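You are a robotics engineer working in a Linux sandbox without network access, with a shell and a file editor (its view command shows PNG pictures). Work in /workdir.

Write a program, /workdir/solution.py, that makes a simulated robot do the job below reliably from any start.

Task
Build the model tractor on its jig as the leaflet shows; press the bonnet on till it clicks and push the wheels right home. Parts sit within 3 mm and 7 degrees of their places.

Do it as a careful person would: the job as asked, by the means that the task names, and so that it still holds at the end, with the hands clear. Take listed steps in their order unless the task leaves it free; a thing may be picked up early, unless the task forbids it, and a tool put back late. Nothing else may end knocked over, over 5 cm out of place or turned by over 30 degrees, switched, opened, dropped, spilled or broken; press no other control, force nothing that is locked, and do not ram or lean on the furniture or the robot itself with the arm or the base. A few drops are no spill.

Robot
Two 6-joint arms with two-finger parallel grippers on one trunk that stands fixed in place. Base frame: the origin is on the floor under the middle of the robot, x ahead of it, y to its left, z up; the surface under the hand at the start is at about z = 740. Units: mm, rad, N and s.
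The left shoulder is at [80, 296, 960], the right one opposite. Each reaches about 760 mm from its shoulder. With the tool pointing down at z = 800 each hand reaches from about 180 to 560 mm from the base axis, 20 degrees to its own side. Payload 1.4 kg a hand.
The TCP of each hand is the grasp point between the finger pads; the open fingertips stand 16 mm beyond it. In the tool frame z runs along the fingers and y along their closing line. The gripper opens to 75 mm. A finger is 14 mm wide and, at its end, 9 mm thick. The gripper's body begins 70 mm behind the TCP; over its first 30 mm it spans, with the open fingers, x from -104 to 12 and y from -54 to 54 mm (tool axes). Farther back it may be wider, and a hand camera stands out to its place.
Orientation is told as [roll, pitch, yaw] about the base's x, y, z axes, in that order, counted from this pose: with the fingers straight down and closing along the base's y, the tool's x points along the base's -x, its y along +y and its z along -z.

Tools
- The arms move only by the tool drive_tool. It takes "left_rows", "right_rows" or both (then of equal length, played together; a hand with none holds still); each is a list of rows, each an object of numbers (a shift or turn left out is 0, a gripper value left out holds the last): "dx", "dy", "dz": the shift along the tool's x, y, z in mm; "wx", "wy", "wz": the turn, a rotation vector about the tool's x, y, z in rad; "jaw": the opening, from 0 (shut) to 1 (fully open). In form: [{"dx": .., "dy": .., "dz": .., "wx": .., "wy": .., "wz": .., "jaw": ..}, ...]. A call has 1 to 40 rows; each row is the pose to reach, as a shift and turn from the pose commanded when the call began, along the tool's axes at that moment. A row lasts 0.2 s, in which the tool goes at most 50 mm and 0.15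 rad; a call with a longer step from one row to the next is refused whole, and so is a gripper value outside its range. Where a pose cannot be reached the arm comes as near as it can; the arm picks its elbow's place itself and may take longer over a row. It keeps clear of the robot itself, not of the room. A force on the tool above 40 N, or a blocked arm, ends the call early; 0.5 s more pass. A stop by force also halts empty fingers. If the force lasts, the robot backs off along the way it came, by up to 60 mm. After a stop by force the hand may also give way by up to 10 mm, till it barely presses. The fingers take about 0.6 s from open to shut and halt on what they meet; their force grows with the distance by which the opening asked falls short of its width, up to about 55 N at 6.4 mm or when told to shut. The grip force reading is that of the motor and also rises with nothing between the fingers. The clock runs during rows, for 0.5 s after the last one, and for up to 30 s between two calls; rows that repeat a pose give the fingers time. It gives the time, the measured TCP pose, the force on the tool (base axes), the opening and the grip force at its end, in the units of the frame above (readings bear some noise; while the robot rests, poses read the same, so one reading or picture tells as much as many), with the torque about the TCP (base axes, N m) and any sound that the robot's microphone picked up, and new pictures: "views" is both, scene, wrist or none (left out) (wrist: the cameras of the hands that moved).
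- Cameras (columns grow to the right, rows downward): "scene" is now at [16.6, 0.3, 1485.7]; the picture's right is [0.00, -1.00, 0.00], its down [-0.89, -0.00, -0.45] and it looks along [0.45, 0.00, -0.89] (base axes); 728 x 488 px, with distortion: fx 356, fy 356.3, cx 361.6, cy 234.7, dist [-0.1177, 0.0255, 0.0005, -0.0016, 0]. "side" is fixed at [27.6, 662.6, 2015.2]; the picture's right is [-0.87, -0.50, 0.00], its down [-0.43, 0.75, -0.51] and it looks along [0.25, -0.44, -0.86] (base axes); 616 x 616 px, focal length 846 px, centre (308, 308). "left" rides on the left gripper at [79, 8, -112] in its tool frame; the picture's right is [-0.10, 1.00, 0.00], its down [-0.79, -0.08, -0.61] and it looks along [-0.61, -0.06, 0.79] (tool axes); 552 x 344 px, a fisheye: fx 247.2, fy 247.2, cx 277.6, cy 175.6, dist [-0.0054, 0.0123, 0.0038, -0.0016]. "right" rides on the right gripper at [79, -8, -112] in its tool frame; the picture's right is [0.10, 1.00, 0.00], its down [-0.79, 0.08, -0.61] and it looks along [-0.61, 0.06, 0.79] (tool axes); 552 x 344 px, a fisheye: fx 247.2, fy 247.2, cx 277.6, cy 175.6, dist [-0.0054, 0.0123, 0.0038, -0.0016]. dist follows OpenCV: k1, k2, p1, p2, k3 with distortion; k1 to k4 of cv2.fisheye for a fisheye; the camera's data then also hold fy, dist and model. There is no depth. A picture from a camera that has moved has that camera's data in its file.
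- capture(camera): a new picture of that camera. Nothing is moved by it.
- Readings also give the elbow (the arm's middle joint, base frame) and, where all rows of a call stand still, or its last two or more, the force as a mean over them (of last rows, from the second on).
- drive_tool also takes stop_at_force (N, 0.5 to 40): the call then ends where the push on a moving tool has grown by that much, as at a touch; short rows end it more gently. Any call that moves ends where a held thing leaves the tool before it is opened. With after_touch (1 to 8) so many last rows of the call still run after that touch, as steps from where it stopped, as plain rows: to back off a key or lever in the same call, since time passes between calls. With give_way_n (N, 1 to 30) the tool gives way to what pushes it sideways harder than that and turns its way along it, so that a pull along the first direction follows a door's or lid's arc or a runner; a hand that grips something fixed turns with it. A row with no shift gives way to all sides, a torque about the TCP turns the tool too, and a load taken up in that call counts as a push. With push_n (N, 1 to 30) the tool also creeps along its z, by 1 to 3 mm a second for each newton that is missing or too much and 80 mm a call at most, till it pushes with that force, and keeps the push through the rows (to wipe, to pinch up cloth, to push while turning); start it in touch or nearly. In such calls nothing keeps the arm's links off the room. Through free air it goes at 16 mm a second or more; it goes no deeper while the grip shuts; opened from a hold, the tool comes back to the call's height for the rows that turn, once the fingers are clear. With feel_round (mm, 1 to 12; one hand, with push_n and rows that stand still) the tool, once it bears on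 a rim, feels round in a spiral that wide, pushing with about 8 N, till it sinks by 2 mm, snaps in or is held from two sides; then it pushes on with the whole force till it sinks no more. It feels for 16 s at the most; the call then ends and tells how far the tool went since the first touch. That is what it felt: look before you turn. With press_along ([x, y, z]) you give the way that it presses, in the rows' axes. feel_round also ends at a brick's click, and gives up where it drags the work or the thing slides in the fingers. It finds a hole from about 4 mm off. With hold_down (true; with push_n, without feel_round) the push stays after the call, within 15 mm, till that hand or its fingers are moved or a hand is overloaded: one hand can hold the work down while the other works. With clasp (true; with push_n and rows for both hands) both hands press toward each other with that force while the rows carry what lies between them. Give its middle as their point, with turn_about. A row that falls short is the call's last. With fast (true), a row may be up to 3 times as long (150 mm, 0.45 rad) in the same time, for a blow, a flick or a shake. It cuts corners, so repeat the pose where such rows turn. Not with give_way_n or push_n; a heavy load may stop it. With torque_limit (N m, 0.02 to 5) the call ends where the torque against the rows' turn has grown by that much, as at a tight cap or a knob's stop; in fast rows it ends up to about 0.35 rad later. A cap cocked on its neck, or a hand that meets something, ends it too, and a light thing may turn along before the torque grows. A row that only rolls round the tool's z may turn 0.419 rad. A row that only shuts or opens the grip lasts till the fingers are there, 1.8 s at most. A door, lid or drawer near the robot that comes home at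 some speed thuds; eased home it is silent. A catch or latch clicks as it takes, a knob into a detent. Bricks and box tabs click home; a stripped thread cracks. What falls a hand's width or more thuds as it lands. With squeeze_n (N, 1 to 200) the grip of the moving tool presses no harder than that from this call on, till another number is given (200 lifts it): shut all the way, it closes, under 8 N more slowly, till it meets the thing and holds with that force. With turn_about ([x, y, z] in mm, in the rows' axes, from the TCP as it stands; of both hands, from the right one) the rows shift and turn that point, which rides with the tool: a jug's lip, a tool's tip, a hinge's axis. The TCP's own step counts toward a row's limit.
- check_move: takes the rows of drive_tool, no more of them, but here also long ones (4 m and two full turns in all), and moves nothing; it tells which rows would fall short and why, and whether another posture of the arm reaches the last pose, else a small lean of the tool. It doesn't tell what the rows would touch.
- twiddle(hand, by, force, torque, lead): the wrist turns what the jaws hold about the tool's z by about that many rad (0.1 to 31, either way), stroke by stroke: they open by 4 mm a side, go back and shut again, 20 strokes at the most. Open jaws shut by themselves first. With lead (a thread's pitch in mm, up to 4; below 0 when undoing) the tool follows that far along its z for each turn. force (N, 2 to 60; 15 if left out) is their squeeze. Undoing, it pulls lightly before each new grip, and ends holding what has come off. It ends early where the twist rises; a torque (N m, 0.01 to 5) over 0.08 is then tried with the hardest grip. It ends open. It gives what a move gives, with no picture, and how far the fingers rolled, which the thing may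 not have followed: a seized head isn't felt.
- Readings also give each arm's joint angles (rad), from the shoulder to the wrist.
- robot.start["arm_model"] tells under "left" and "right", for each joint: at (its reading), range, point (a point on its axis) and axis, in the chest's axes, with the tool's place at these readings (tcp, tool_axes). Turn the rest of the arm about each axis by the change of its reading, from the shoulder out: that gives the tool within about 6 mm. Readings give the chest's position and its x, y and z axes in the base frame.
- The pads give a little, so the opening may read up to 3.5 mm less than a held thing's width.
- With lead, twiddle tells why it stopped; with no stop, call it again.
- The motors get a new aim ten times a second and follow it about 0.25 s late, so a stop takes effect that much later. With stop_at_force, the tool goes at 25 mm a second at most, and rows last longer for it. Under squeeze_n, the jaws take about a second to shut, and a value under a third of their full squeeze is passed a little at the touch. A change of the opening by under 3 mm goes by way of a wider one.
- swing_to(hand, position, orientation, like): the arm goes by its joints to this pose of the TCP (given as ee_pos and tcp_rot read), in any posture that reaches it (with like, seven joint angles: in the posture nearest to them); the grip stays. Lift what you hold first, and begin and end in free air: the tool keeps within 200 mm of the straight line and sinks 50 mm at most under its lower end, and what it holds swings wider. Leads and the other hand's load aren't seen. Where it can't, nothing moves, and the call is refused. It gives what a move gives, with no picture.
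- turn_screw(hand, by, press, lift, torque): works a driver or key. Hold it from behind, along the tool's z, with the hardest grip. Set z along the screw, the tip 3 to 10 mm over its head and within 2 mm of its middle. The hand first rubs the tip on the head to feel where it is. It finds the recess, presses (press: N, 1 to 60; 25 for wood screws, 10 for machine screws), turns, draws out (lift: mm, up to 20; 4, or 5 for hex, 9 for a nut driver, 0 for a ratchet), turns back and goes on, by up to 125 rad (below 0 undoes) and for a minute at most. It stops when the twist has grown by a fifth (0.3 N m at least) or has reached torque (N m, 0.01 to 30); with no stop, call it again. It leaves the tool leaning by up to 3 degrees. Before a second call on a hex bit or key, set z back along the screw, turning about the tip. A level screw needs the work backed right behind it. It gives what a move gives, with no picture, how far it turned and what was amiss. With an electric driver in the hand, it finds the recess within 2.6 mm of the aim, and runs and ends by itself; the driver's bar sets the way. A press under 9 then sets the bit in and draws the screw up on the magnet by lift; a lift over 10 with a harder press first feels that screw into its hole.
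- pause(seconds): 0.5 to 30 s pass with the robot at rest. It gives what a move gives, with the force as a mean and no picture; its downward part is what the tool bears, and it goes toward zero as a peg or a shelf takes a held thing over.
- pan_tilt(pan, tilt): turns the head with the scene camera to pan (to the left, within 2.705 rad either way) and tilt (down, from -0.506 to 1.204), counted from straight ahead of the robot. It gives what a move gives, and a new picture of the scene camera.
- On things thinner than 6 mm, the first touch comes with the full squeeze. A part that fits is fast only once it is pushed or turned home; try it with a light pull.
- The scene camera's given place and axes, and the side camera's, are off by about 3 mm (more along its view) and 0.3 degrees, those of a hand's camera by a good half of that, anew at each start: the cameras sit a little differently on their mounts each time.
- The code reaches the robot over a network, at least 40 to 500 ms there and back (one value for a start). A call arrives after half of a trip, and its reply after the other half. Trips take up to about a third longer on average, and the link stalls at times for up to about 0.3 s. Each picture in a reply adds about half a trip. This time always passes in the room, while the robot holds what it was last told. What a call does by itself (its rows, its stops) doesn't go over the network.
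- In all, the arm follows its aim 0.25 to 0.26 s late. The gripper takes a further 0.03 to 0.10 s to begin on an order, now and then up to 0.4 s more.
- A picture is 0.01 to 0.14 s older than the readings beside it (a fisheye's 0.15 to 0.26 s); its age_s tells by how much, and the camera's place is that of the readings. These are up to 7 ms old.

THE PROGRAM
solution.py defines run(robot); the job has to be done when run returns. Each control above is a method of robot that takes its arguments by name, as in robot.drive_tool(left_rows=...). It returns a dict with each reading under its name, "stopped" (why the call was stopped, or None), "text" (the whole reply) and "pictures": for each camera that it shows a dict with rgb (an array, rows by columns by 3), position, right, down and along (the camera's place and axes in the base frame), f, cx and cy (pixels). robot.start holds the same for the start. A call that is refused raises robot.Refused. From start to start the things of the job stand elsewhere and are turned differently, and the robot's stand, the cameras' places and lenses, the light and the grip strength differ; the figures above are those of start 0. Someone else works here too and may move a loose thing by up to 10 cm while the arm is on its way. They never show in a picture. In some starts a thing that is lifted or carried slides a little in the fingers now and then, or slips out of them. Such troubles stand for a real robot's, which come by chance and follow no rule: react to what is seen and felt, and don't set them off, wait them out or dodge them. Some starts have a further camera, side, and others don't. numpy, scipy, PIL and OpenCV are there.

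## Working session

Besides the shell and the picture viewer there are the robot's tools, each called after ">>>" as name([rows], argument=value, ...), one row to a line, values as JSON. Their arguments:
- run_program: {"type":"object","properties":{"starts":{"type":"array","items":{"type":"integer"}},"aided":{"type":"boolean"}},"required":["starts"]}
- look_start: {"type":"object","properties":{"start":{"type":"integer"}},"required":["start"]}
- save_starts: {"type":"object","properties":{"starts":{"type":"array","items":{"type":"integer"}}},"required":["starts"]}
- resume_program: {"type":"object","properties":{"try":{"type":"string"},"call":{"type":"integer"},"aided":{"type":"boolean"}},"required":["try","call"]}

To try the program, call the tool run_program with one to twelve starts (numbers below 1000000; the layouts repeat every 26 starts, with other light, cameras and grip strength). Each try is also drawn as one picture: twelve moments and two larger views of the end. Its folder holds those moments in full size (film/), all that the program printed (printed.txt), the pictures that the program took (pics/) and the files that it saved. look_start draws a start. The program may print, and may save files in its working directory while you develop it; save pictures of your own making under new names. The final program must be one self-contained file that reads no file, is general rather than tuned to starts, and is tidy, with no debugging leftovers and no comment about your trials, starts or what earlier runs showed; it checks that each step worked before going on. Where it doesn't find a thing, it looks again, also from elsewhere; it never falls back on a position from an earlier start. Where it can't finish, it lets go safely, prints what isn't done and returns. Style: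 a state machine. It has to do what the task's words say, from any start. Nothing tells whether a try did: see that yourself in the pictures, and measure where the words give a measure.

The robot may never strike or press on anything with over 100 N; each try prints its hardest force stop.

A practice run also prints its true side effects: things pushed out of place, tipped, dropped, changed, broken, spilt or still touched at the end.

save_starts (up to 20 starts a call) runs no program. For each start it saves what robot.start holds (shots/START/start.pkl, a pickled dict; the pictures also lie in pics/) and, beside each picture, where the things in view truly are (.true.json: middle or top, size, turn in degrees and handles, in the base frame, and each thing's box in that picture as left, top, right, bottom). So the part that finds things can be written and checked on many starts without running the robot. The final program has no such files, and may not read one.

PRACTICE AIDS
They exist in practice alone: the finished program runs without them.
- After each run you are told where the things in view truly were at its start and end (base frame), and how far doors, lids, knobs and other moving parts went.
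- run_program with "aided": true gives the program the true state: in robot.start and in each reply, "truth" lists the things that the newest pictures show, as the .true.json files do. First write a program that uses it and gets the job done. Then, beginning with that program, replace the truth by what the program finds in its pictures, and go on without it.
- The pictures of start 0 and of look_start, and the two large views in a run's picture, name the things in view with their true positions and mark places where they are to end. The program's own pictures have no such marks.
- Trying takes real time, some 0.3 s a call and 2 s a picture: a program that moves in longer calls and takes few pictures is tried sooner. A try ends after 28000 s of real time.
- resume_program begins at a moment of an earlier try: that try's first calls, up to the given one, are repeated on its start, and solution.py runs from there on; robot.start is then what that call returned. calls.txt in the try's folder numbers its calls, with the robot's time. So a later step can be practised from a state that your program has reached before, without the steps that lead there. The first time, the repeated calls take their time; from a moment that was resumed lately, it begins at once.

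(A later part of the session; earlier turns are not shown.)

```bash
cd /workdir; cat src/60_arm.py src/65_cell.py
```

```text
# ----------------------------------------------------------------------------------------------
# One arm. Its joints are soft and have friction and backlash, so a command has to lead the wanted
# angle by a lag that depends on the way that the joint goes. "Links" are angles past the backlash.
# ----------------------------------------------------------------------------------------------
FULL_OPENING = 75.0


class Setback(Exception):
    """A step could not be done as planned."""


def effort(change):
    """About how far (mm) the hand sweeps in a change of the joint angles."""
    return size(change * (450, 450, 380, 230, 200, 110))


class Arm:
    FRICTION = np.array([9.0, 21.0, 16.0, 17.0, 15.0, 15.0]) * 1e-3
    SAG = np.array([0.0, -3.0, -5.0, 1.0, 0.0, 0.0]) * 1e-3
    STIFFNESS = np.array([80.0, 80.0, 80.0, 15.0, 6.0, 5.0]) * 1e3

    def __init__(self, start, side):
        self.side, self.sign = side, 1 if side == 'left' else -1
        self.chain = Chain(start, side)
        self.command = read_pose(start, side)
        self.mount = self.read_mount = inv(self.command) @ camera_pose(start['pictures'][side])
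        self.lens = Lens(start['pictures'][side])
        self.home = self.chain.ik(spin(EZ, 16 * self.sign, (300, 370 * self.sign, 1110)) @ spin(EY, -30) @ pose(R=TOOL_DOWN))[0]
        self.calibration = Calibration(self.chain, self.mount, pose())
        self.q = self.chain.ik(self.command)[0]
        self.slack, self.trail, self.letdowns, self.errand = np.zeros(6), [self.home], [], None
        self.lags = np.array([self.SAG, self.SAG + self.FRICTION, self.SAG - self.FRICTION])
        self.opening = start[side + '_gripper_width']

    @property
    def links(self):
        return self.q - self.calibration.backlash * self.slack

    @property
    def tool(self):
        return self.tool_at(self.links)

    def tool_at(self, links):
        return self.calibration.camera(links, 0)[0] @ inv(self.mount)

    def limbs(self, links, tools):
        """Balls that stand for the forearm and the wrist behind true tool poses."""
        read, axes, points = self.chain.frames(links)
        elbow, wrist, motor = points[..., 2, :], points[..., 3, :], points[..., 4, :] + 22 * axes[..., 4, :]
        return [(LIMB, tools @ inv(read) @ pose(p)) for p in [*np.linspace(elbow, wrist, 5), motor]]

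    def bodies(self, links=None, opening=None, finger=FINGER_HULL, palm=PALM_HULL):
        links = self.links if links is None else links
        tools = self.tool_at(links)
        return self.limbs(links, tools) + hand_bodies(tools, self.opening if opening is None else opening, finger, palm)

    def links_for(self, tools, rounds=3):
        """Link angles for true tool poses in the board frame, and their margins (rad)."""
        links, margin = self.chain.ik(inv(self.calibration.from_base) @ tools)
        links, margin, tools = links.reshape(-1, 6), np.reshape(margin, -1), np.asarray(tools)
        near = np.nonzero(margin > -0.15)[0]
        for _ in range(rounds if len(near) else 0):
            error = self.chain.fk(links[near]) @ inv(self.tool_at(links[near]))
            links[near], margin[near] = self.chain.ik(error @ tools.reshape(-1, 4, 4)[near])
        return links.reshape(tools.shape[:-2] + (6,)), margin.reshape(tools.shape[:-2])

    def dislike(self, tools):
        """A price for tool poses like those at which a step has failed."""
        return sum(2.5 * np.exp(-(distance / 40) ** 2 - (angle / 25) ** 2)
                   for distance, angle in (apart(tools, tool) for tool in self.letdowns))

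    def read(self, reply, passed=()):
        """Takes in a reading; passed holds the link angles that the arm was led through."""
        q = self.chain.ik(read_pose(reply, self.side))[0]
        self.opening = reply[self.side + '_gripper_width']
        if len(passed):
            steps = np.diff([self.links, *passed], axis=0)
            for step in steps * (np.abs(steps) > 1e-3):
                self.slack = np.clip(self.slack + step / 0.006, -1, 1)
        self.q = q

    def lead(self, ways):
        """By how much the command has to lead joints that go up (1), down (-1) or stay (0)."""
        return self.lags[ways, np.arange(6)]

    def led(self, path):
        """Commands that lead the joints along a path of link angles."""
        ways = [np.zeros(6, int)]
        for step in np.diff([self.links, *path], axis=0):
            ways.append(np.where(np.abs(step) > 3e-4, np.sign(step), ways[-1]).astype(int))
        return path + self.lead(np.array(ways[1:]))

    def learn_lags(self, ways):
        lag = self.chain.ik(self.command)[0] - self.links
        self.lags[ways, np.arange(6)] += 0.6 * np.clip(lag - self.lead(ways), -0.02, 0.02)

    def bearing(self, point, force):
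        """What the commands need on top for the tool to press with a force (N) at a point."""
        _, axes, points = self.chain.frames(self.links)
        to_base = inv(self.calibration.from_base)
        return np.cross(axes, apply(to_base, point) - points) @ (to_base[:3, :3] @ force) / self.STIFFNESS


class Stroke:
    """A short straight move after a run-up of every joint. It ends alike each time, despite their friction."""

    RUN_UP = np.array([16.0, 25.0, 25.0, 30.0, 30.0, 30.0]) * 1e-3

    def __init__(self, arm, goal, way_out, length):
        line, margin = arm.links_for(shifted(goal, np.outer(np.linspace(length, 0, round(length / 5.3) + 1), way_out)))
        if margin.min() < 0.015:
            raise Setback(f'the {arm.side} hand is at the end of its reach')
        self.arm, self.goal, self.ways = arm, goal, np.where(line[-1] > line[0], 1, -1)
        run_up = -self.ways * np.maximum(self.RUN_UP - np.abs(line[-1] - line[0]), 0)
        self.start, self.path = line[0], np.vstack([line[0] + np.outer((1, 1, 0.6, 0.2), run_up), line, line[-1], line[-1]])
        self.lags = arm.lead(np.outer([-1, -1] + [1] * (len(self.path) - 2), self.ways))

    def rows(self, aim):
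        """Link angles and commands, first for the way back to the start, then for the stroke to end at the aim."""
        change = np.diff(self.arm.links_for(np.array([self.goal, aim]))[0], axis=0)
        links, start = self.arm.links, self.start + change[0]
        back = np.linspace(links, start, 2 + int(apart(*self.arm.chain.fk([links, start]))[0] / 6))[1:]
        return np.vstack([back, self.path + change]), np.vstack([self.arm.led(back), self.path + self.lags + change])


def paced(arm, path, step):
    """Link angles for rows along a path, at most step mm (or a matching turn) each, slowing at the end."""
    path = np.array([arm.links, *path])
    path = np.vstack([np.linspace(a, b, 1 + int(np.abs(a - b).max() / 0.05), endpoint=False)
                      for a, b in zip(path, path[1:])] + [path[-1]])
    tools = arm.chain.fk(path)
    distance, angle = apart(tools[:-1], tools[1:])
    gone = np.r_[0, np.cumsum(np.maximum(distance, 6 * angle) / step + 1e-9)]
    share = np.linspace(0, 1, int(1.3 * gone[-1]) + 3)[1:]
    share = 0.4 * share + 0.6 * share ** 2 * (3 - 2 * share)
    return np.stack([np.interp(share * gone[-1], gone, column) for column in path.T], 1)


def as_rows(start, poses):
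    steps = inv(start) @ np.array(poses)
    return [dict(zip(('dx', 'dy', 'dz', 'wx', 'wy', 'wz'), map(float, row)))
            for row in np.hstack([steps[:, :3, 3], turn_of(steps)])]


def within_row_limits(start, poses):
    out = []
    for T in poses:
        d = gap(start, T)
        count = int(max(size(d[:3]) / 46, size(d[3:]) / 0.14)) + 1
        out += [nudged(start, d * (i + 1) / count) for i in range(count)]
        start = T
    return out
# ----------------------------------------------------------------------------------------------
# The robot among the things: moves that keep clear of them, and looks at them
# ----------------------------------------------------------------------------------------------
CHASSIS_LEEWAY = leeway((0.7, 0.7, 0.2), (0.15, 0.2, 0.4))


def between(A, B, step):
    """Poses on the straight way from A (left out) to B."""
    distance, angle = apart(A, B)
    count = int(max(distance, 3 * angle) / step) + 1
    return nudged(A, np.outer(np.arange(1, count + 1) / count, gap(A, B)))


class Cell:
    def __init__(self, robot):
        self.robot, self.random = robot, np.random.default_rng(1)
        self.arms = [Arm(robot.start, side) for side in ('left', 'right')]
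        self.balances = {camera: np.ones(3) for camera in ('left', 'right', 'scene')}
        self.chassis = Thing('chassis', pose())
        self.things = [self.chassis] + [Thing(kind) for kind in MAIN_PAINTS for slot in SLOTS if slot.kind == kind]
        self.views, self.head, self.sound_samples = [], None, []
        self.set_board(pose((420, 0, 750)))

    def set_board(self, board):
        self.board = board
        for arm in self.arms:
            arm.calibration.from_base = inv(board)

    def other(self, arm):
        return self.arms[arm is self.arms[0]]

    def thing(self, kind):
        return next(thing for thing in self.things if thing.kind == kind)

    def loose(self):
        return [thing for thing in self.things[1:] if not thing.slot and not thing.hand]

    def missing(self):
        return [thing for thing in self.loose() if thing.place is None]

    def held_by(self, arm):
        return next((thing for thing in self.things if thing.hand is arm), None)

    def slot_pose(self, slot):
        """Where a part belongs, and the way that it comes out."""
        base = self.thing(slot.on).pose
        return base @ slot.place, base[:3, :3] @ slot.way_out

    def nearest_seat(self, slot, T):
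        """Of the poses, all alike, in which a part sits in a slot: the one that is turned least from T."""
        seats = self.slot_pose(slot)[0] @ symmetries(slot.kind)
        return seats[apart(seats, T)[1].argmin()]

    def bodies(self, *left_out):
        return FIXTURES + [thing.body for thing in self.things if thing not in left_out and thing.pose is not None]

    def robot_bodies(self, *arms):
        return [body for arm in arms for body in arm.bodies(finger=FINGER, palm=PALM)]

    # -- room to move ---------------------------------------------------------------------------
    def obstacles(self, arm, more=()):
        return Obstacles([*self.bodies(self.held_by(arm)), *self.other(arm).bodies(), *more])

    def clearance(self, arm, links, obstacles, rough=False, opening=None):
        moving, held = arm.bodies(links, opening), self.held_by(arm)
        moving += [(held.shape, moving[-1][1] @ held.grip)] if held else []
        pts = corners(moving)
        return np.minimum(np.minimum(ground_distance(pts), furniture_distance(pts, self.board)).min(-1),
                          obstacles.distance(moving, rough=rough))

    def vias(self, arm, ends):
        """Postures above and behind the ends of a move, toward home, and some at random."""
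        tools = arm.tool_at(ends)
        near, margin = arm.links_for(np.concatenate([shifted(tools, EZ * d) for d in (25, 60, 110)]
                                                    + [backed(tools, d) for d in (30, 80, 150)]), 1)
        folded = [ends + share * (arm.home - ends) * (0, 1, 1, 1, 0, 0) for share in (0.15, 0.3, 0.6, 1.0)]
        drawn = ends[0] + self.random.random((30, 6)) * (ends[1] - ends[0])
        drawn += self.random.random((30, 1)) * (arm.home - drawn) + self.random.normal(0, 0.2, (30, 6))
        return np.clip(np.vstack([near[margin > 0.04], *folded, arm.home, *arm.trail, drawn]),
                       arm.chain.lo + 0.04, arm.chain.hi - 0.04)

    def route(self, arm, goal, opening=None):
        """Link angles to pass on a clear way to the goal, or None."""
        ends, obstacles = np.array([arm.links, goal]), self.obstacles(arm)
        room = self.clearance(arm, ends, obstacles, False, opening) * 0.8 - 1.5

        def clear(links, rough):
            need = np.minimum((room + effort(links[:, None] - ends) / 6).min(1), FIELD_RANGE - 2)
            return self.clearance(arm, links, obstacles, rough, opening) >= need

        @lru_cache(None)
        def passable(a, b):
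            links = np.linspace(nodes[a], nodes[b], 2 + int(lengths[a, b] / 14))
            return clear(links[1::2], True).all() and clear(links, False).all()

        vias = self.vias(arm, ends)
        nodes = np.vstack([ends, vias[clear(vias, True)]])
        lengths = effort(nodes[:, None] - nodes) + 20
        for _ in range(70):
            onward, path = shortest_path(lengths, indices=1, return_predecessors=True)[1], [0]
            if onward[0] < 0:
                break
            while path[-1] != 1:
                path.append(onward[path[-1]])
            blocked = next((edge for edge in zip(path, path[1:]) if not passable(*sorted(edge))), None)
            if blocked is None:
                return list(nodes[path[1:]])
            lengths[blocked] = lengths[blocked[::-1]] = np.inf
        return None

    # -- moves ----------------------------------------------------------------------------------
    def drive(self, arm, commands, passed=(), opening=None):
        """Plays commanded poses; passed holds the link angles that they are to bring about."""
        commands = within_row_limits(arm.command, commands)
        while commands:
            now, commands = commands[:40], commands[40:]
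            rows = as_rows(arm.command, now)
            if opening is not None:
                rows[0]['jaw'] = float(np.clip(opening / FULL_OPENING, 0, 1))
            reply = self.robot.drive_tool(**{arm.side + '_rows': rows})
            arm.command = now[-1]
            if reply['stopped']:
                break
        for each in self.arms:
            each.read(reply, passed if each is arm and not reply['stopped'] else ())
        if reply['stopped']:
            arm.command = read_pose(reply, arm.side)
            if 'left the tool' in reply['stopped'] and self.held_by(arm):
                self.held_by(arm).drop()
            raise Setback(f"the {arm.side} hand was {reply['stopped']}")
        return reply

    def follow(self, arm, path, step, rest=2, opening=None):
        path = paced(arm, path, step)
        commands = arm.chain.fk(arm.led(path))
        return self.drive(arm, [*commands] + [commands[-1]] * rest, path, opening)

    def travel(self, arm, goal, opening=None, way=None):
        way = way or self.route(arm, goal, opening)
        if way is None:
            raise Setback(f'the {arm.side} hand has no clear way')
        arm.trail, arm.errand = arm.trail[-10:] + [arm.links, *way[:-1]], None
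        self.follow(arm, way, 32, opening=opening)

    def slide(self, arm, tool, step=7):
        """A straight move of the tool."""
        links, margin = arm.links_for(between(arm.tool, tool, 6))
        if margin.min() < 0.01:
            raise Setback(f'the {arm.side} hand is at the end of its reach')
        return self.follow(arm, links, step)

    def strike(self, stroke, aim):
        path, commands = stroke.rows(aim)
        return self.drive(stroke.arm, stroke.arm.chain.fk(commands), path)

    def press(self, arm, tool, point, force):
        """A straight move of the tool, at whose end it presses with a force."""
        path = paced(arm, arm.links_for(between(arm.tool, tool, 6))[0], 5)
        path = np.vstack([path, [path[-1]] * 5])
        share = np.clip(np.arange(len(path)) - len(path) + 7, 0, 4) / 4
        return self.drive(arm, arm.chain.fk(arm.led(path) + np.outer(share, arm.bearing(point, force))), path)

    def ease(self, arm):
        """Takes the load off the joints."""
        now, slack = arm.chain.ik(arm.command)[0], arm.links + arm.SAG
        return self.drive(arm, arm.chain.fk(np.linspace(now, slack, 3)[1:]))

    def set_jaws(self, arm, opening):
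        return self.drive(arm, [arm.command], opening=opening)

    def park(self, *arms):
        """Takes arms home, in an order that leaves each a way."""
        arms = [arm for arm in arms if effort(arm.links - arm.home) > 30]
        while arms:
            arm, way = next(((arm, way) for arm in arms for way in [self.route(arm, arm.home)] if way), (arms[0], None))
            if way is None:
                self.slide(arm, shifted(arm.tool, 30 * EZ))
            self.travel(arm, arm.home, way=way)
            arms.remove(arm)

    # -- looks ----------------------------------------------------------------------------------
    def look(self, arm):
        picture = self.robot.capture(camera=arm.side)['pictures'][arm.side]
        calibration = arm.calibration
        arm.q = arm.chain.ik(camera_pose(picture) @ inv(arm.read_mount))[0]
        guess, spread = calibration.camera(arm.q, arm.slack)[0], calibration.spread(arm.q, arm.slack)
        located = locate_camera(picture['rgb'], Lens(picture), guess, spread)
        if located:
            calibration.learn(arm.q, arm.slack, *located)
        view = self.view(arm.side, picture, calibration.camera(arm.q, arm.slack)[0], 1.0 if located else 0.3)
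        self.views = self.views[-39:] + [view]
        return view

    def view(self, camera, picture, cam, trust):
        self.balances[camera] = white_balance(picture['rgb'], self.balances[camera])
        return View(picture, cam, self.robot_bodies(*self.arms), self.balances[camera], trust)

    def follow_base(self, base, views):
        """Measures the chassis, or a part that carries another; what is fitted goes along with the chassis."""
        guess, prior = (pose(), CHASSIS_LEEWAY) if base is self.chassis else (base.place, leeway(0.5, 0.4))
        fit = fit_edges(base.shape, guess, views, self.bodies(base), prior)
        change = fit.pose @ inv(base.place)
        for thing in self.things:
            if thing is base or (thing.slot and base is self.chassis):
                thing.place = change @ thing.place
        return fit.share

    def viewpoints(self, arm, target, near, far, count=2500):
        """Link angles and camera poses, at random, that show a point above the fingers."""
        draw = self.random.uniform
        toward = apply(self.board, target) - arm.chain.points[0]
        R = (spin(EZ, np.degrees(np.arctan2(toward[1], toward[0])) + draw(-20, 20, count))
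             @ spin(EY, draw(-65, 10, count)) @ spin(EX, draw(-50, 50, count)) @ spin(EZ, draw(-115, 115, count)))
        cams = inv(self.board) @ R @ pose(R=TOOL_DOWN) @ arm.mount
        rays = arm.lens.rays(np.stack([draw(100, 455, count), draw(50, 120, count)], 1))
        cams[:, :3, 3] = target - (cams[:, :3, :3] @ rays[..., None])[..., 0] * draw(near, far, (count, 1))
        tools = cams @ inv(arm.mount)
        lowest = 35 if len(arm.calibration.samples) > 1 else 140
        good = (arm.chain.ik(self.board @ tools)[1] > 0.15) & (tools[:, 2, 3] > lowest) & (cams[:, 2, 3] > 70)
        if not good.any():
            return np.zeros((0, 6)), cams[good]
        links, margin = arm.links_for(tools[good], 1)
        return links[margin > 0.1], cams[good][margin > 0.1]

    def go_to_see(self, arms, pts, hidden_by, price, near=150, far=270, keep_off=()):
        """Takes one of the arms to where some points show best; price rates the directions of view."""
        target, choices = pts.mean(0), []
        for arm in arms:
            links, cams = self.viewpoints(arm, target, near, far)
            sight = target - cams[:, :3, 3]
            marks = in_frame(arm.lens, apply(inv(cams), MAT_MARKS), 10)
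            mat = (marks[1] & (marks[0][..., 1] < 170) & (size(MAT_MARKS - cams[:, None, :3, 3]) < 380)).sum(1)
            costs = (price(unit(sight)) + size(sight) / 100 + effort(links - arm.links) / 1200
                     + np.maximum(12 - mat, 0) / 4)
            best, obstacles = np.argsort(costs), self.obstacles(arm, keep_off)
            for rough, kept in ((True, 40), (False, 25)):
                best = best[self.clearance(arm, links[best], obstacles, rough) > 18][:kept] if len(best) else best
            bodies = hidden_by + self.robot_bodies(self.other(arm))
            for i in best:
                d = pts - cams[i, :3, 3]
                own = hand_bodies(cams[i] @ inv(arm.mount), arm.opening, FINGER, PALM)
                shown = in_frame(arm.lens, apply(inv(cams[i]), pts), 12)[1]
                shown &= reach_along(bodies + own, cams[i, :3, 3], unit(d)) > size(d) - 1
                choices.append((costs[i] + 4 * (1 - shown.mean()), arm, links[i]))
        for _, arm, links in sorted(choices, key=lambda choice: choice[0])[:8]:
            way = self.route(arm, links)
            if way:
                self.travel(arm, links, way=way)
                return arm
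        raise Setback('no hand can look there')

    def look_from_head(self):
        picture = self.robot.capture(camera='scene')['pictures']['scene']
        guess = inv(self.board) @ camera_pose(picture)
        located = locate_head(picture, guess)
        if located is not None:
            self.follow_board(located)
        return self.view('scene', picture, guess if located is None else located, 0.3)

    def follow_board(self, head):
        """Notices from the head's pose in the board frame whether the board has slid, and allows for it."""
        if self.head is None:
            self.head = head
        slide = gap(pose(), head @ inv(self.head)) * (1, 1, 0, 0, 0, 1)
        note('  board', slide[:2], '%.2f' % np.degrees(slide[5]))
        if size(slide[:2]) + 150 * abs(slide[5]) > 1.5:
            self.head, slide = head, nudged(pose(), slide)
            self.set_board(self.board @ inv(slide))
            for arm, samples in zip(self.arms, self.sound_samples):
                if samples:
                    arm.calibration.refit([(q, slack, slide @ cam, weight) for q, slack, cam, weight in samples])
        self.sound_samples = [arm.calibration.samples for arm in self.arms]
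```

```bash
cd /workdir; for s in 1 3; do echo == $s; grep -v "^holder\|^mount" runs/026_start$s/log.txt | head -130 | cut -c1-200; done
```

```text
== 1
[0] set_up radiator
  board [-0.  0.] 0.00
    (set_up: cpu 8 real 40)
[22] choose radiator
  board [ 0.2 -0. ] 0.00
[23] examine radiator
  identify radiator radiator q0.94 e0.75 (34.2 373.3 -9.8|-0.8 -0.0 -7.7)
  identify steering wheel steering wheel q0.75 e0.65 (75.6 308.8 0.0|0.5 -0.2 87.8)
  plan 0.0 take/left insert/left
[27] take radiator
  refit (0.1 -0.8 -0.4|-1.2 0.2 0.0) 0.70 148 pics/040_left.png
  reach [-0.6  1.6 -2. ] [0.6 0.3 0.5]
  reach [-1.6  0.3  0.3] [-0.3 -0.1 -0.1]
  width 22.6 of 23.8 (0.3 -1.5 0.6|-0.3 -0.3 -0.0)
  grip (-0.1 -2.5 -0.9|-5.4 0.0 0.0) [72.8 72.4 73.3] 139 pics/047_left.png
  plan 0.0 insert/left
[35] insert radiator
  grip (0.2 2.7 2.2|1.9 0.1 0.1) [61.9 63.  57.3] 249 pics/054_right.png
[40] enter radiator
  hover [0.3 0.2 12.1|0.3 -0.0 0.3] 0.58 bias [0.1 0.3 1.4] [ 0.1 -0.1  0.3] base (0.2 0.2 0.1|0.1 -0.0 -0.0) 2
  peck [ 0.  0. -0.] -2.6 [ 0.2 -0.9 -0. ] [0.2 -0.9 3.2|0.1 0.1 -0.0] 0.60 pics/061_right.png
[46] push_home radiator
  pressed 5 [-0.4 -0.5 0.9|0.2 0.3 -0.1] 0.62 [3.6, -1.6, 6.0] base (0.0 0.2 0.0|-0.1 -0.0 0.3) pics/064_right.png
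  pressed 8 [-0.3 -0.1 0.1|-0.2 0.2 0.3] 0.63 [2.3, -1.8, 4.1] base (-0.2 -0.0 -0.2|-0.1 -0.1 0.2) pics/067_right.png
[52] release radiator
  seating radiator [-0.2 0.1 0.2|0.0 -0.6 0.9] 0.78 263 pics/073_right.png
[57] tick_off radiator
   truth chassis [470.0, 0.0, 816.0] -90.0 0
[57] choose engine
  board [ 0. -0.] -0.01
[60] examine engine
  identify engine engine q0.53 e0.66 (-116.9 57.8 0.3|-0.7 0.6 135.9)
  plan 0.3 take/left insert/left
[64] take engine
  refit (0.2 -0.1 0.4|-0.1 0.2 0.1) 0.64 104 pics/084_left.png
  reach [0.  1.2 1. ] [ 0.2 -0.3 -0.2]
  width 20.4 of 21.8 (1.0 0.3 1.7|-0.3 0.1 -0.1)
  grip (-0.2 0.9 -0.4|0.1 -0.0 0.0) [60.9 60.7 60.6] 84 pics/089_left.png
  plan 0.2 insert/left
[70] insert engine
  grip (0.1 0.3 0.3|0.2 -0.1 -0.0) [56.7 57.2 57.1] 156 pics/095_right.png
[75] enter engine
  hover [-0.6 -0.5 10.9|0.2 -0.0 0.5] 0.52 bias [-0.4 -0.4  1.1] [0.3 0.1 0.5] base (-0.1 0.2 0.1|-0.0 0.0 0.2) 2
  peck [0. 0. 0.] -1.7 [-0.6  0.6  0. ] [-0.6 0.6 3.2|-0.1 0.1 0.3] 0.56 pics/102_right.png
  peck [0. 0. 0.] -2.0 [-0.4  0.1  0. ] [-0.4 0.1 2.9|-0.3 0.2 0.5] 0.57 pics/105_right.png
[84] push_home engine
  pressed 5 [-0.4 -0.1 2.7|0.1 0.4 0.5] 0.57 [-6.0, 4.3, 6.5] base (0.2 -0.2 0.1|-0.0 0.0 -0.4) pics/109_right.png
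  pressed 8 [-0.4 -0.1 2.5|-0.1 0.4 0.5] 0.62 [1.6, 1.1, 11.9] base (0.3 -0.2 0.1|-0.0 0.0 -0.4) pics/112_right.png
  pressed 11 [-0.4 -0.1 2.5|-0.0 0.3 0.5] 0.59 [0.6, 1.4, 15.8] base (0.3 -0.2 0.1|-0.0 0.1 -0.4) pics/115_right.png
[93] release engine
  seating engine [0.2 0.4 1.1|0.9 -1.2 1.6] 0.64 147 pics/121_right.png
[98] tick_off engine
   truth chassis [470.0, 0.0, 816.0] -90.0 0
[98] choose bonnet
  board [0. 0.] 0.01
[101] examine bonnet
  identify bonnet bonnet q0.89 e0.73 (38.3 220.7 0.1|-0.0 0.2 101.4)
  plan 0.2 take/left insert/left
[105] take bonnet
  refit (0.1 0.4 -0.1|0.3 -0.0 -0.0) 0.69 191 pics/132_left.png
  reach [ 2.1  1.3 -1. ] [ 0.3 -0.2  0.2]
  reach [ 0.9 -0.1 -0.8] [-0.1 -0.2 -0.1]
  width 35.9 of 36.2 (0.5 0.6 -0.8|-0.1 0.1 0.1)
  grip (0.1 -0.6 -0.1|0.1 -0.0 -0.0) [66.1 66.3 66.3] 185 pics/138_left.png
  plan 0.0 insert/left
[112] insert bonnet
  grip (0.1 0.2 0.4|-0.1 -0.1 -0.0) [67.5 67.8 67.3] 322 pics/143_right.png
[116] enter bonnet
  hover [2.1 -1.4 19.7|-0.4 -0.2 -0.1] 0.66 bias [ 1.9 -1.3  0.7] [-0.4 -0.2 -0.1] base (0.4 -0.4 0.1|0.0 0.0 -0.2) 2
  peck [-0.  0.  0.] -0.2 [-0.6 -0.1  0. ] [-0.5 -0.1 13.8|0.1 -0.3 0.4] 0.69 pics/149_right.png
  peck [ 0.1 -0.  -0. ] -0.3 [-1.6 -2.   0. ] [-1.5 -2.0 13.7|-0.1 0.0 0.0] 0.66 pics/152_right.png
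  peck [ 0.1 -0.  -0. ] -2.9 [0.6 0.3 0. ] [0.6 0.3 11.1|0.2 0.4 0.1] 0.67 pics/156_right.png
[128] push_home bonnet
  pressed 14 [-0.1 2.0 6.0|0.6 -0.5 0.2] 0.66 [2.8, -0.2, 12.4] base (0.0 -0.1 0.0|-0.1 -0.1 -0.2) pics/159_right.png
   >> 132 heard: snap
  pressed 22 [-0.5 0.8 -0.5|-0.4 0.6 0.0] 0.65 [-2.3, 2.3, 23.8] base (-0.1 0.3 0.3|-0.2 0.1 0.1) pics/162_right.png
[134] release bonnet
  seating bonnet [0.4 0.1 0.1|0.2 -0.3 0.1] 0.72 375 pics/167_right.png
[139] tick_off bonnet
   truth chassis [470.0, 0.0, 816.0] -90.0 0
[139] choose exhaust
  board [-0. -0.] 0.01
[142] examine exhaust
  identify exhaust exhaust q0.44 e0.69 (55.2 160.0 0.1|0.1 0.0 -0.3)
  plan 0.0 take/left insert/left
[146] take exhaust
  refit (0.0 -0.1 -0.0|0.0 -0.2 -0.0) 0.71 68 pics/179_left.png
  reach [-1.9 -0.5  0.5] [-0.4  0.2 -0.2]
  reach [ 1.1 -0.2 -1.4] [ 0.  -0.1  0.4]
  width 9.9 of 11.6 (-0.6 -0.6 -1.0|0.1 -0.1 -0.1)
  grip (0.1 -1.0 -0.5|0.1 -0.2 -0.0) [64.7 64.8 63.8] 74 pics/184_left.png
  plan 0.0 insert/left
[154] insert exhaust
  grip (0.2 1.8 0.7|-0.5 0.0 0.0) [52.  49.7 32.8] 118 pics/189_right.png
[158] enter exhaust
   >> 159 left hand out of reach, approached as far as the arm can: row 2 (row 2: the arm would meet the other arm; short by 7.0 mm and 0.017 rad)
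  hover [-5.2 -7.1 32.8|-0.3 0.9 -0.2] 0.49 bias [-4.8 -6.5 18.5] [-0.6  0.8 -0.1] base (-0.2 0.2 0.1|-0.0 -0.0 0.2) 2
   >> 162 left hand out of reach, approached as far as the arm can: row 9 (row 9: the arm would meet the other arm; short by 24.0 mm and 0.035 rad)
  peck [ 0.  0. -0.] 32.2 [ -4.  -10.6  -0.1] [-4.5 -10.8 41.7|-1.7 0.1 0.2] 0.50 pics/195_right.png
  peck [ 0.  0. -0.] 56.8 [ -4.3 -18.7  -0.1] [-5.2 -19.0 66.3|-4.8 -1.0 -0.7] 0.47 pics/198_right.png
  peck [ 0.  0. -0.] 60.1 [ -2.2 -14.3  -0.1] [-3.3 -14.6 69.6|-4.8 -1.3 -0.7] 0.48 pics/202_right.png
  peck [ 0.  0. -0.] 58.3 [-1.1 -9.4 -0.1] [-2.1 -9.8 67.8|-4.4 -1.1 -0.7] 0.47 pics/205_right.png
  peck [ 0.  0. -0.] 58.3 [-0.9 -7.9 -0. ] [-1.8 -8.1 67.9|-4.5 -1.1 -0.6] 0.49 pics/208_right.png
  peck [ 0.  0. -0.] 57.5 [-0.3 -6.5 -0. ] [-1.2 -6.8 67.1|-4.5 -1.2 -0.6] 0.49 pics/211_right.png
  peck [ 0.  0. -0.] 57.9 [ 1.  -5.4 -0. ] [0.1 -5.7 67.5|-4.2 -1.3 -0.7] 0.49 pics/215_right.png
  peck [ 0.  0. -0.] 58.8 [-0.8 -4.3 -0. ] [-1.6 -4.7 68.4|-4.4 -1.3 -0.8] 0.46 pics/218_right.png
  peck [ 0.  0. -0.] 58.2 [ 0.7 -2.7  0. ] [-0.1 -3.0 67.8|-4.6 -1.2 -0.9] 0.47 pics/221_right.png
  peck [ 0.  0. -0.] 58.1 [ 1.  -3.8  0. ] [0.1 -4.0 67.7|-4.6 -1.2 -0.7] 0.48 pics/224_right.png
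  peck [ 0.  0. -0.] 58.3 [ 1.2 -3.2  0.1] [0.4 -3.5 67.9|-4.8 -1.3 -0.7] 0.48 pics/228_right.png
  peck [ 0.  0. -0.] 56.1 [ 0.4 -3.2  0.2] [-0.4 -3.5 65.8|-4.7 -1.0 -0.6] 0.48 pics/231_right.png
  peck [ 0.  0. -0.] 57.9 [ 0.9 -1.9  0.6] [0.1 -2.3 67.8|-4.5 -1.3 -0.7] 0.49 pics/234_right.png
  peck [ 0.  0. -0.] 54.7 [ 0.4 -2.5  1.6] [-0.4 -2.9 65.1|-4.6 -1.0 -0.5] 0.48 pics/237_right.png
!! enter: the exhaust does not go in
[203] recover exhaust
  finds (-0.0 -1.6 -0.5|-9.9 -0.3 0.8) 0.58 84 pics/239_left.png
  plan 0.0 insert/left
[205] insert exhaust
   >> 206 right hand out of reach, approached as far as the arm can: row 1 (row 1: the arm would meet the other arm; short by 21.0 mm and 0.017 rad)
!! insert: the left hand has no clear way
[206] recover exhaust
  finds (0.1 0.9 0.3|0.6 -0.1 -5.9) 0.58 90 pics/242_left.png
  plan 0.0 insert/left
[207] insert exhaust
   >> 208 right hand out of reach, approached as far as the arm can: row 1 (row 1: the arm would meet the other arm; short by 42.0 mm and 0.07 rad)
!! insert: the left hand has no clear way
[208] recover exhaust
  finds (-0.1 0.3 0.2|-2.9 -0.1 -3.6) 0.58 89 pics/244_left.png
  plan 0.0 insert/left
[209] insert exhaust
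!! insert: the left hand has no clear way
== 3
[0] set_up radiator
  board [-0.  0.] 0.00
    (set_up: cpu 8 real 41)
[22] choose radiator
  board [-0. -0.] -0.01
[23] examine radiator
  identify radiator radiator q0.80 e0.66 (129.3 80.7 -0.2|-0.0 0.5 105.5)
  identify exhaust exhaust q0.32 e0.66 (55.2 160.0 0.1|0.0 -0.1 -0.1)
  plan 0.0 take/left insert/left
[28] take radiator
  refit (0.1 -1.1 -0.2|-0.9 -0.2 -0.0) 0.68 148 pics/040_left.png
  reach [-1.1  1.4 -4.5] [0.4 0.3 0.5]
  reach [-0.2  0.6  0.2] [-0.1 -0.1 -0.3]
  width 22.7 of 23.8 (-0.2 -0.6 0.2|-0.2 0.0 -0.1)
  grip (-0.2 -1.4 -1.0|0.3 -0.0 -0.0) [68.4 69.3 69.6] 139 pics/047_left.png
  plan 0.0 insert/left
[36] insert radiator
  grip (0.2 2.7 2.2|-3.6 -0.0 -0.0) [59.3 57.8 50.1] 279 pics/053_right.png
[40] enter radiator
  hover [-0.8 -0.4 10.1|0.5 0.1 0.3] 0.54 bias [-0.8 -0.3 -0.7] [0.1 0.1 0.4] base (0.1 -0.1 0.0|0.0 0.0 -0.1) 2
  peck [-0.  0.  0.] -3.1 [-0.4 -1.2 -0. ] [-0.4 -1.2 2.7|1.0 0.0 -0.5] 0.59 pics/060_right.png
[46] push_home radiator
  pressed 5 [-0.4 -0.9 -0.5|-0.1 -0.4 0.1] 0.63 [2.7, -3.0, 2.7] base (-0.3 -0.2 -0.0|-0.1 0.0 0.1) pics/063_right.png
[49] release radiator
  seating radiator [-0.2 -0.0 -0.3|0.3 -0.2 -0.2] 0.73 286 pics/069_right.png
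[54] tick_off radiator
   truth chassis [370.0, -50.0, 816.0] -90.0 0
[54] choose engine
  board [ 0. -0.] 0.00
[57] examine engine
  identify engine engine q0.67 e0.51 (74.5 258.1 0.1|-0.1 -0.6 38.5)
  plan 0.3 take/left insert/left
[61] take engine
  refit (-0.1 -0.1 0.6|0.7 0.1 -0.3) 0.60 104 pics/080_left.png
  reach [-2.4 -0.2  0.5] [ 0.2 -0.2 -0.3]
  reach [ 0.4 -0.  -1.9] [0.  0.2 0.1]
  width 20.6 of 21.8 (-0.7 0.0 -1.6|-0.1 -0.1 0.0)
  grip (0.0 0.5 0.9|1.1 0.0 0.0) [51.9 52.2 51.6] 84 pics/087_left.png
  plan 0.1 insert/left
[68] insert engine
  grip (-0.0 -0.1 0.4|-0.8 0.0 -0.1) [56.8 56.  55.8] 182 pics/092_right.png
[72] enter engine
  hover [1.3 -0.4 10.8|-0.2 -0.3 0.2] 0.55 bias [ 0.6 -0.4  1.2] [-0.2 -0.4  0.2] base (-0.3 0.4 0.1|-0.0 -0.0 -0.0) 2
  peck [0. 0. 0.] -2.4 [0.2 0.  0. ] [0.2 0.0 2.5|0.3 0.4 0.1] 0.53 pics/098_right.png
[78] push_home engine
  pressed 5 [0.4 0.0 2.4|-0.2 -0.3 0.3] 0.53 [3.1, -3.2, 5.4] base (-0.4 0.3 0.1|-0.0 -0.0 -0.1) pics/102_right.png
  pressed 8 [0.3 0.0 2.3|-0.2 -0.2 0.3] 0.54 [-2.1, 1.1, 9.7] base (-0.4 0.3 0.1|-0.0 -0.0 -0.2) pics/105_right.png
  pressed 11 [0.2 0.0 2.1|-0.2 -0.1 0.4] 0.54 [-3.5, 2.9, 13.3] base (-0.4 0.3 0.1|-0.0 -0.0 -0.2) pics/108_right.png
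[87] release engine
  seating engine [0.1 0.5 1.2|1.0 -0.5 1.0] 0.59 154 pics/114_right.png
[92] tick_off engine
   truth chassis [370.0, -50.0, 816.0] -90.0 0
[92] choose bonnet
  board [ 0. -0.] 0.01
[95] examine bonnet
  identify bonnet bonnet q0.89 e0.66 (-9.5 223.8 0.0|-0.3 0.1 -18.8)
  plan 0.0 take/left insert/left
[99] take bonnet
  refit (0.3 0.2 0.1|0.7 -0.0 0.4) 0.63 183 pics/126_left.png
  reach [ 0.8 -0.2 -1.2] [ 0.1 -0.3  0.1]
  width 35.7 of 36.2 (-0.4 0.3 -0.9|-0.0 -0.1 0.1)
  grip (0.5 -2.0 0.0|0.5 0.0 -0.1) [50.4 50.8 51.1] 177 pics/130_left.png
  plan 0.0 insert/left
[106] insert bonnet
  grip (-0.4 0.2 0.7|0.0 0.0 -0.1) [58.9 59.3 59.3] 282 pics/135_right.png
[110] enter bonnet
  hover [0.4 -0.7 18.3|-0.2 -0.4 -0.4] 0.55 bias [ 0.5 -0.5 -0.6] [-0.4 -0.4 -0.2] base (-0.4 0.1 0.0|0.0 -0.0 -0.1) 2
  peck [ 0.  0. -0.] -1.3 [-0.1 -0.2 -0. ] [-0.2 -0.2 12.7|0.2 -0.1 -0.1] 0.52 pics/141_right.png
  peck [0.1 0.1 0. ] -1.9 [ 0.1 -0.4 -0. ] [0.1 -0.4 12.1|-0.5 0.0 0.2] 0.54 pics/145_right.png
[119] push_home bonnet
   >> 120 heard: snap
  pressed 14 [0.1 0.3 0.4|0.2 -0.0 0.1] 0.53 [-0.7, 2.4, 14.7] base (-0.3 0.5 0.2|-0.2 -0.1 -0.1) pics/148_right.png
[122] release bonnet
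  seating bonnet [0.3 -0.3 0.3|0.0 -0.0 0.1] 0.62 339 pics/153_right.png
[127] tick_off bonnet
   truth chassis [370.0, -50.0, 816.0] -90.0 0
[127] choose exhaust
  board [ 0. -0.] 0.01
  plan 0.0 take/left insert/left
[130] take exhaust
  refit (-0.0 -0.2 -0.0|0.2 -0.1 -0.1) 0.65 68 pics/159_left.png
  reach [-0.5 -0.8  0.6] [-0.1 -0.2  0. ]
  width 10.0 of 11.6 (1.1 0.5 0.3|0.2 0.1 -0.1)
  grip (-0.1 -2.5 -0.1|3.8 -0.1 -0.0) [56.4 55.  23.3] 65 pics/164_left.png
  plan 0.0 insert/left
[136] insert exhaust
  grip (-0.1 -3.8 -0.3|1.0 -0.1 -0.0) [47.3 42.  28.7] 123 pics/168_right.png
[140] enter exhaust
  hover [0.4 0.8 14.1|0.2 0.5 0.0] 0.48 bias [ 0.8  1.  -0.8] [-0.2  0.1  0. ] base (-0.4 0.3 0.0|-0.0 -0.0 -0.1) 2
  peck [-0.  0.  0.] 0.1 [-1.1  0.8 -0. ] [-1.2 0.8 9.7|0.3 -0.3 0.5] 0.49 pics/175_right.png
  peck [-0.  0.  0.] 0.2 [-0.6 -0.  -0. ] [-0.7 0.0 9.8|-0.3 0.3 0.4] 0.49 pics/178_right.png
  peck [ 0.1 -0.   0. ] 0.1 [-1.  1. -0.] [-1.0 1.0 9.6|0.3 0.4 0.1] 0.49 pics/181_right.png
  peck [ 0.1 -0.   0. ] 0.1 [-1.5  0.8 -0. ] [-1.6 0.8 9.7|0.3 0.4 0.2] 0.47 pics/184_right.png
  peck [ 0.1 -0.   0. ] 0.2 [-0.1 -0.2  0. ] [-0.1 -0.1 9.8|0.1 0.5 0.4] 0.48 pics/187_right.png
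  peck [0.3 0.1 0. ] 0.3 [-0.8 -0.  -0. ] [-0.9 0.0 9.9|-0.0 0.5 0.3] 0.49 pics/191_right.png
  peck [0.3 0.1 0. ] 0.3 [-1.  -0.2 -0. ] [-1.0 -0.2 9.9|-0.3 0.6 0.1] 0.50 pics/194_right.png
  peck [0.4 0.1 0. ] 0.5 [-1.1 -1.1 -0. ] [-1.1 -1.1 10.1|-1.0 0.8 0.2] 0.49 pics/197_right.png
  peck [0.4 0.1 0. ] 3.3 [-3.1 -4.  -0. ] [-3.0 -4.1 12.9|-2.9 0.7 0.3] 0.49 pics/200_right.png
  peck [0.4 0.1 0. ] 19.0 [-15.  -17.6  -0.1] [-14.6 -18.0 28.5|-11.3 5.0 -0.1] 0.42 pics/203_right.png
   >> 174 left hand out of reach, approached as far as the arm can: row 16 (row 16: joint 4 at its end (1 is at the shoulder); short by 9.0 mm and 0.052 rad)
  peck [0.4 0.1 0. ] 102.0 [-100.2  -54.9   -8.3] [-103.0 -63.6 103.6|-27.8 33.5 -10.2] 0.43 pics/207_right.png
   >> 178 left hand out of reach, approached as far as the arm can: row 9 (row 9: the arm can't take that pose from this posture; short by 10.0 mm and 0.017 rad)
   >> 179 left hand out of reach, approached as far as the arm can: row 2 (row 2: the arm can't take that pose from this posture; short by 3.0 mm and 0.0 rad)
  peck [0.4 0.1 0. ] 11104.8 [ 24885.2  34887.3 -12403.2] [311.0 -3355.8 224.4|-37.6 -33.5 -3.0] 0.45 pics/212_right.png
   >> 182 left hand out of reach, approached as far as the arm can: row 5 (row 5: joint 5 at its end (1 is at the shoulder); short by 19.0 mm and 0.052 rad)
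   >> 183 left hand out of reach, approached as far as the arm can: row 9 (row 9: joint 5 at its end (1 is at the shoulder); short by 6.0 mm and 0.017 rad)
   >> 184 left hand out of reach, approached as far as the arm can: row 1 (row 1: joint 5 at its end (1 is at the shoulder); short by 5.0 mm and 0.017 rad)
   >> 185 left hand out of reach, approached as far as the arm can: row 1 (row 1: joint 5 at its end (1 is at the shoulder); short by 4.0 mm and 0.017 rad)
  peck [0.4 0.1 0. ] 24678481761502.8 [ 2.5e+18  3.8e+18 -1.5e+17] [1186036.3 -159553584.4 2185030.2|-47.1 -12.4 -7.4] 0.46 pics/219_right.png
   >> 188 left hand out of reach, approached as far as the arm can: row 1 (row 1: joint 3, 5 at its end (1 is at the shoulder); short by 32.0 mm and 0.087 rad)
   >> 189 left hand out of reach, approached as far as the arm can: row 3 (row 3: joint 5 at its end (1 is at the shoulder); short by 10.0 mm and 0.017 rad)
   >> 190 left hand out of reach, approached as far as the arm can: row 1 (row 1: the arm is stretched; short by 7.0 mm and 0.017 rad)
   >> 191 left hand out of reach, approached as far as the arm can: row 1 (row 1: the arm is stretched; short by 8.0 mm and 0.017 rad)
   >> 192 left hand out of reach, approached as far as the arm can: row 1 (row 1: the arm is stretched; short by 6.0 mm and 0.017 rad)
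   >> 193 left hand out of reach, approached as far as the arm can: row 6 (row 6: the arm is stretched; short by 12.0 mm and 0.017 rad)
  peck [0.4 0.1 0. ] 203832358391353699638300991694895184871424.0 [ 1.9e+60  2.9e+60 -9.7e+58] [106786445474678816768.0 -14499540907915296636928.0 205083840515617718272.0|1.1 -4.2 -9.1] 0.46 pics/227_
!! enter: the exhaust does not go in
[195] recover exhaust
   >> 196 left hand out of reach, approached as far as the arm can: row 2 (row 2: the arm can't take that pose from this posture; short by 46.0 mm and 0.087 rad)
   >> 197 stops so far: 1 | stopped in row 40 (left hand): the arm was blocked; the commanded pose is now the measured one
!! recover: the left hand was stopped in row 40 (left hand): the arm was blocked; the commanded pose is now the measured one
[197] recover exhaust
  finds (-0.4 -12.1 6.0|-29.8 0.9 -1.0) 0.52 50 pics/230_left.png
[198] make_room exhaust
[198] put_down exhaust
   >> 199 stops so far: 1
   >> 200 left hand out of reach, approached as far as the arm can: row 10 (row 10: joint 3 at its end (1 is at the shoulder); short by 6.0 mm and 0.07 rad) | stops so far: 1
   >> 201 left hand out of reach, approached as far as the arm can: row 1 (row 1: joint 3 at its end (1 is at the shoulder); short by 9.0 mm and 0.052 rad) | stops so far: 1
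  grip (-0.1 -0.4 -0.4|0.2 -0.0 -0.0) [51.  44.1 35.3] 51 pics/235_left.png
   >> 203 left hand out of reach, approached as far as the arm can: row 1 (row 1: the arm can't take that pose from this posture; short by 19.0 mm and 0.122 rad) | stops so far: 1
```

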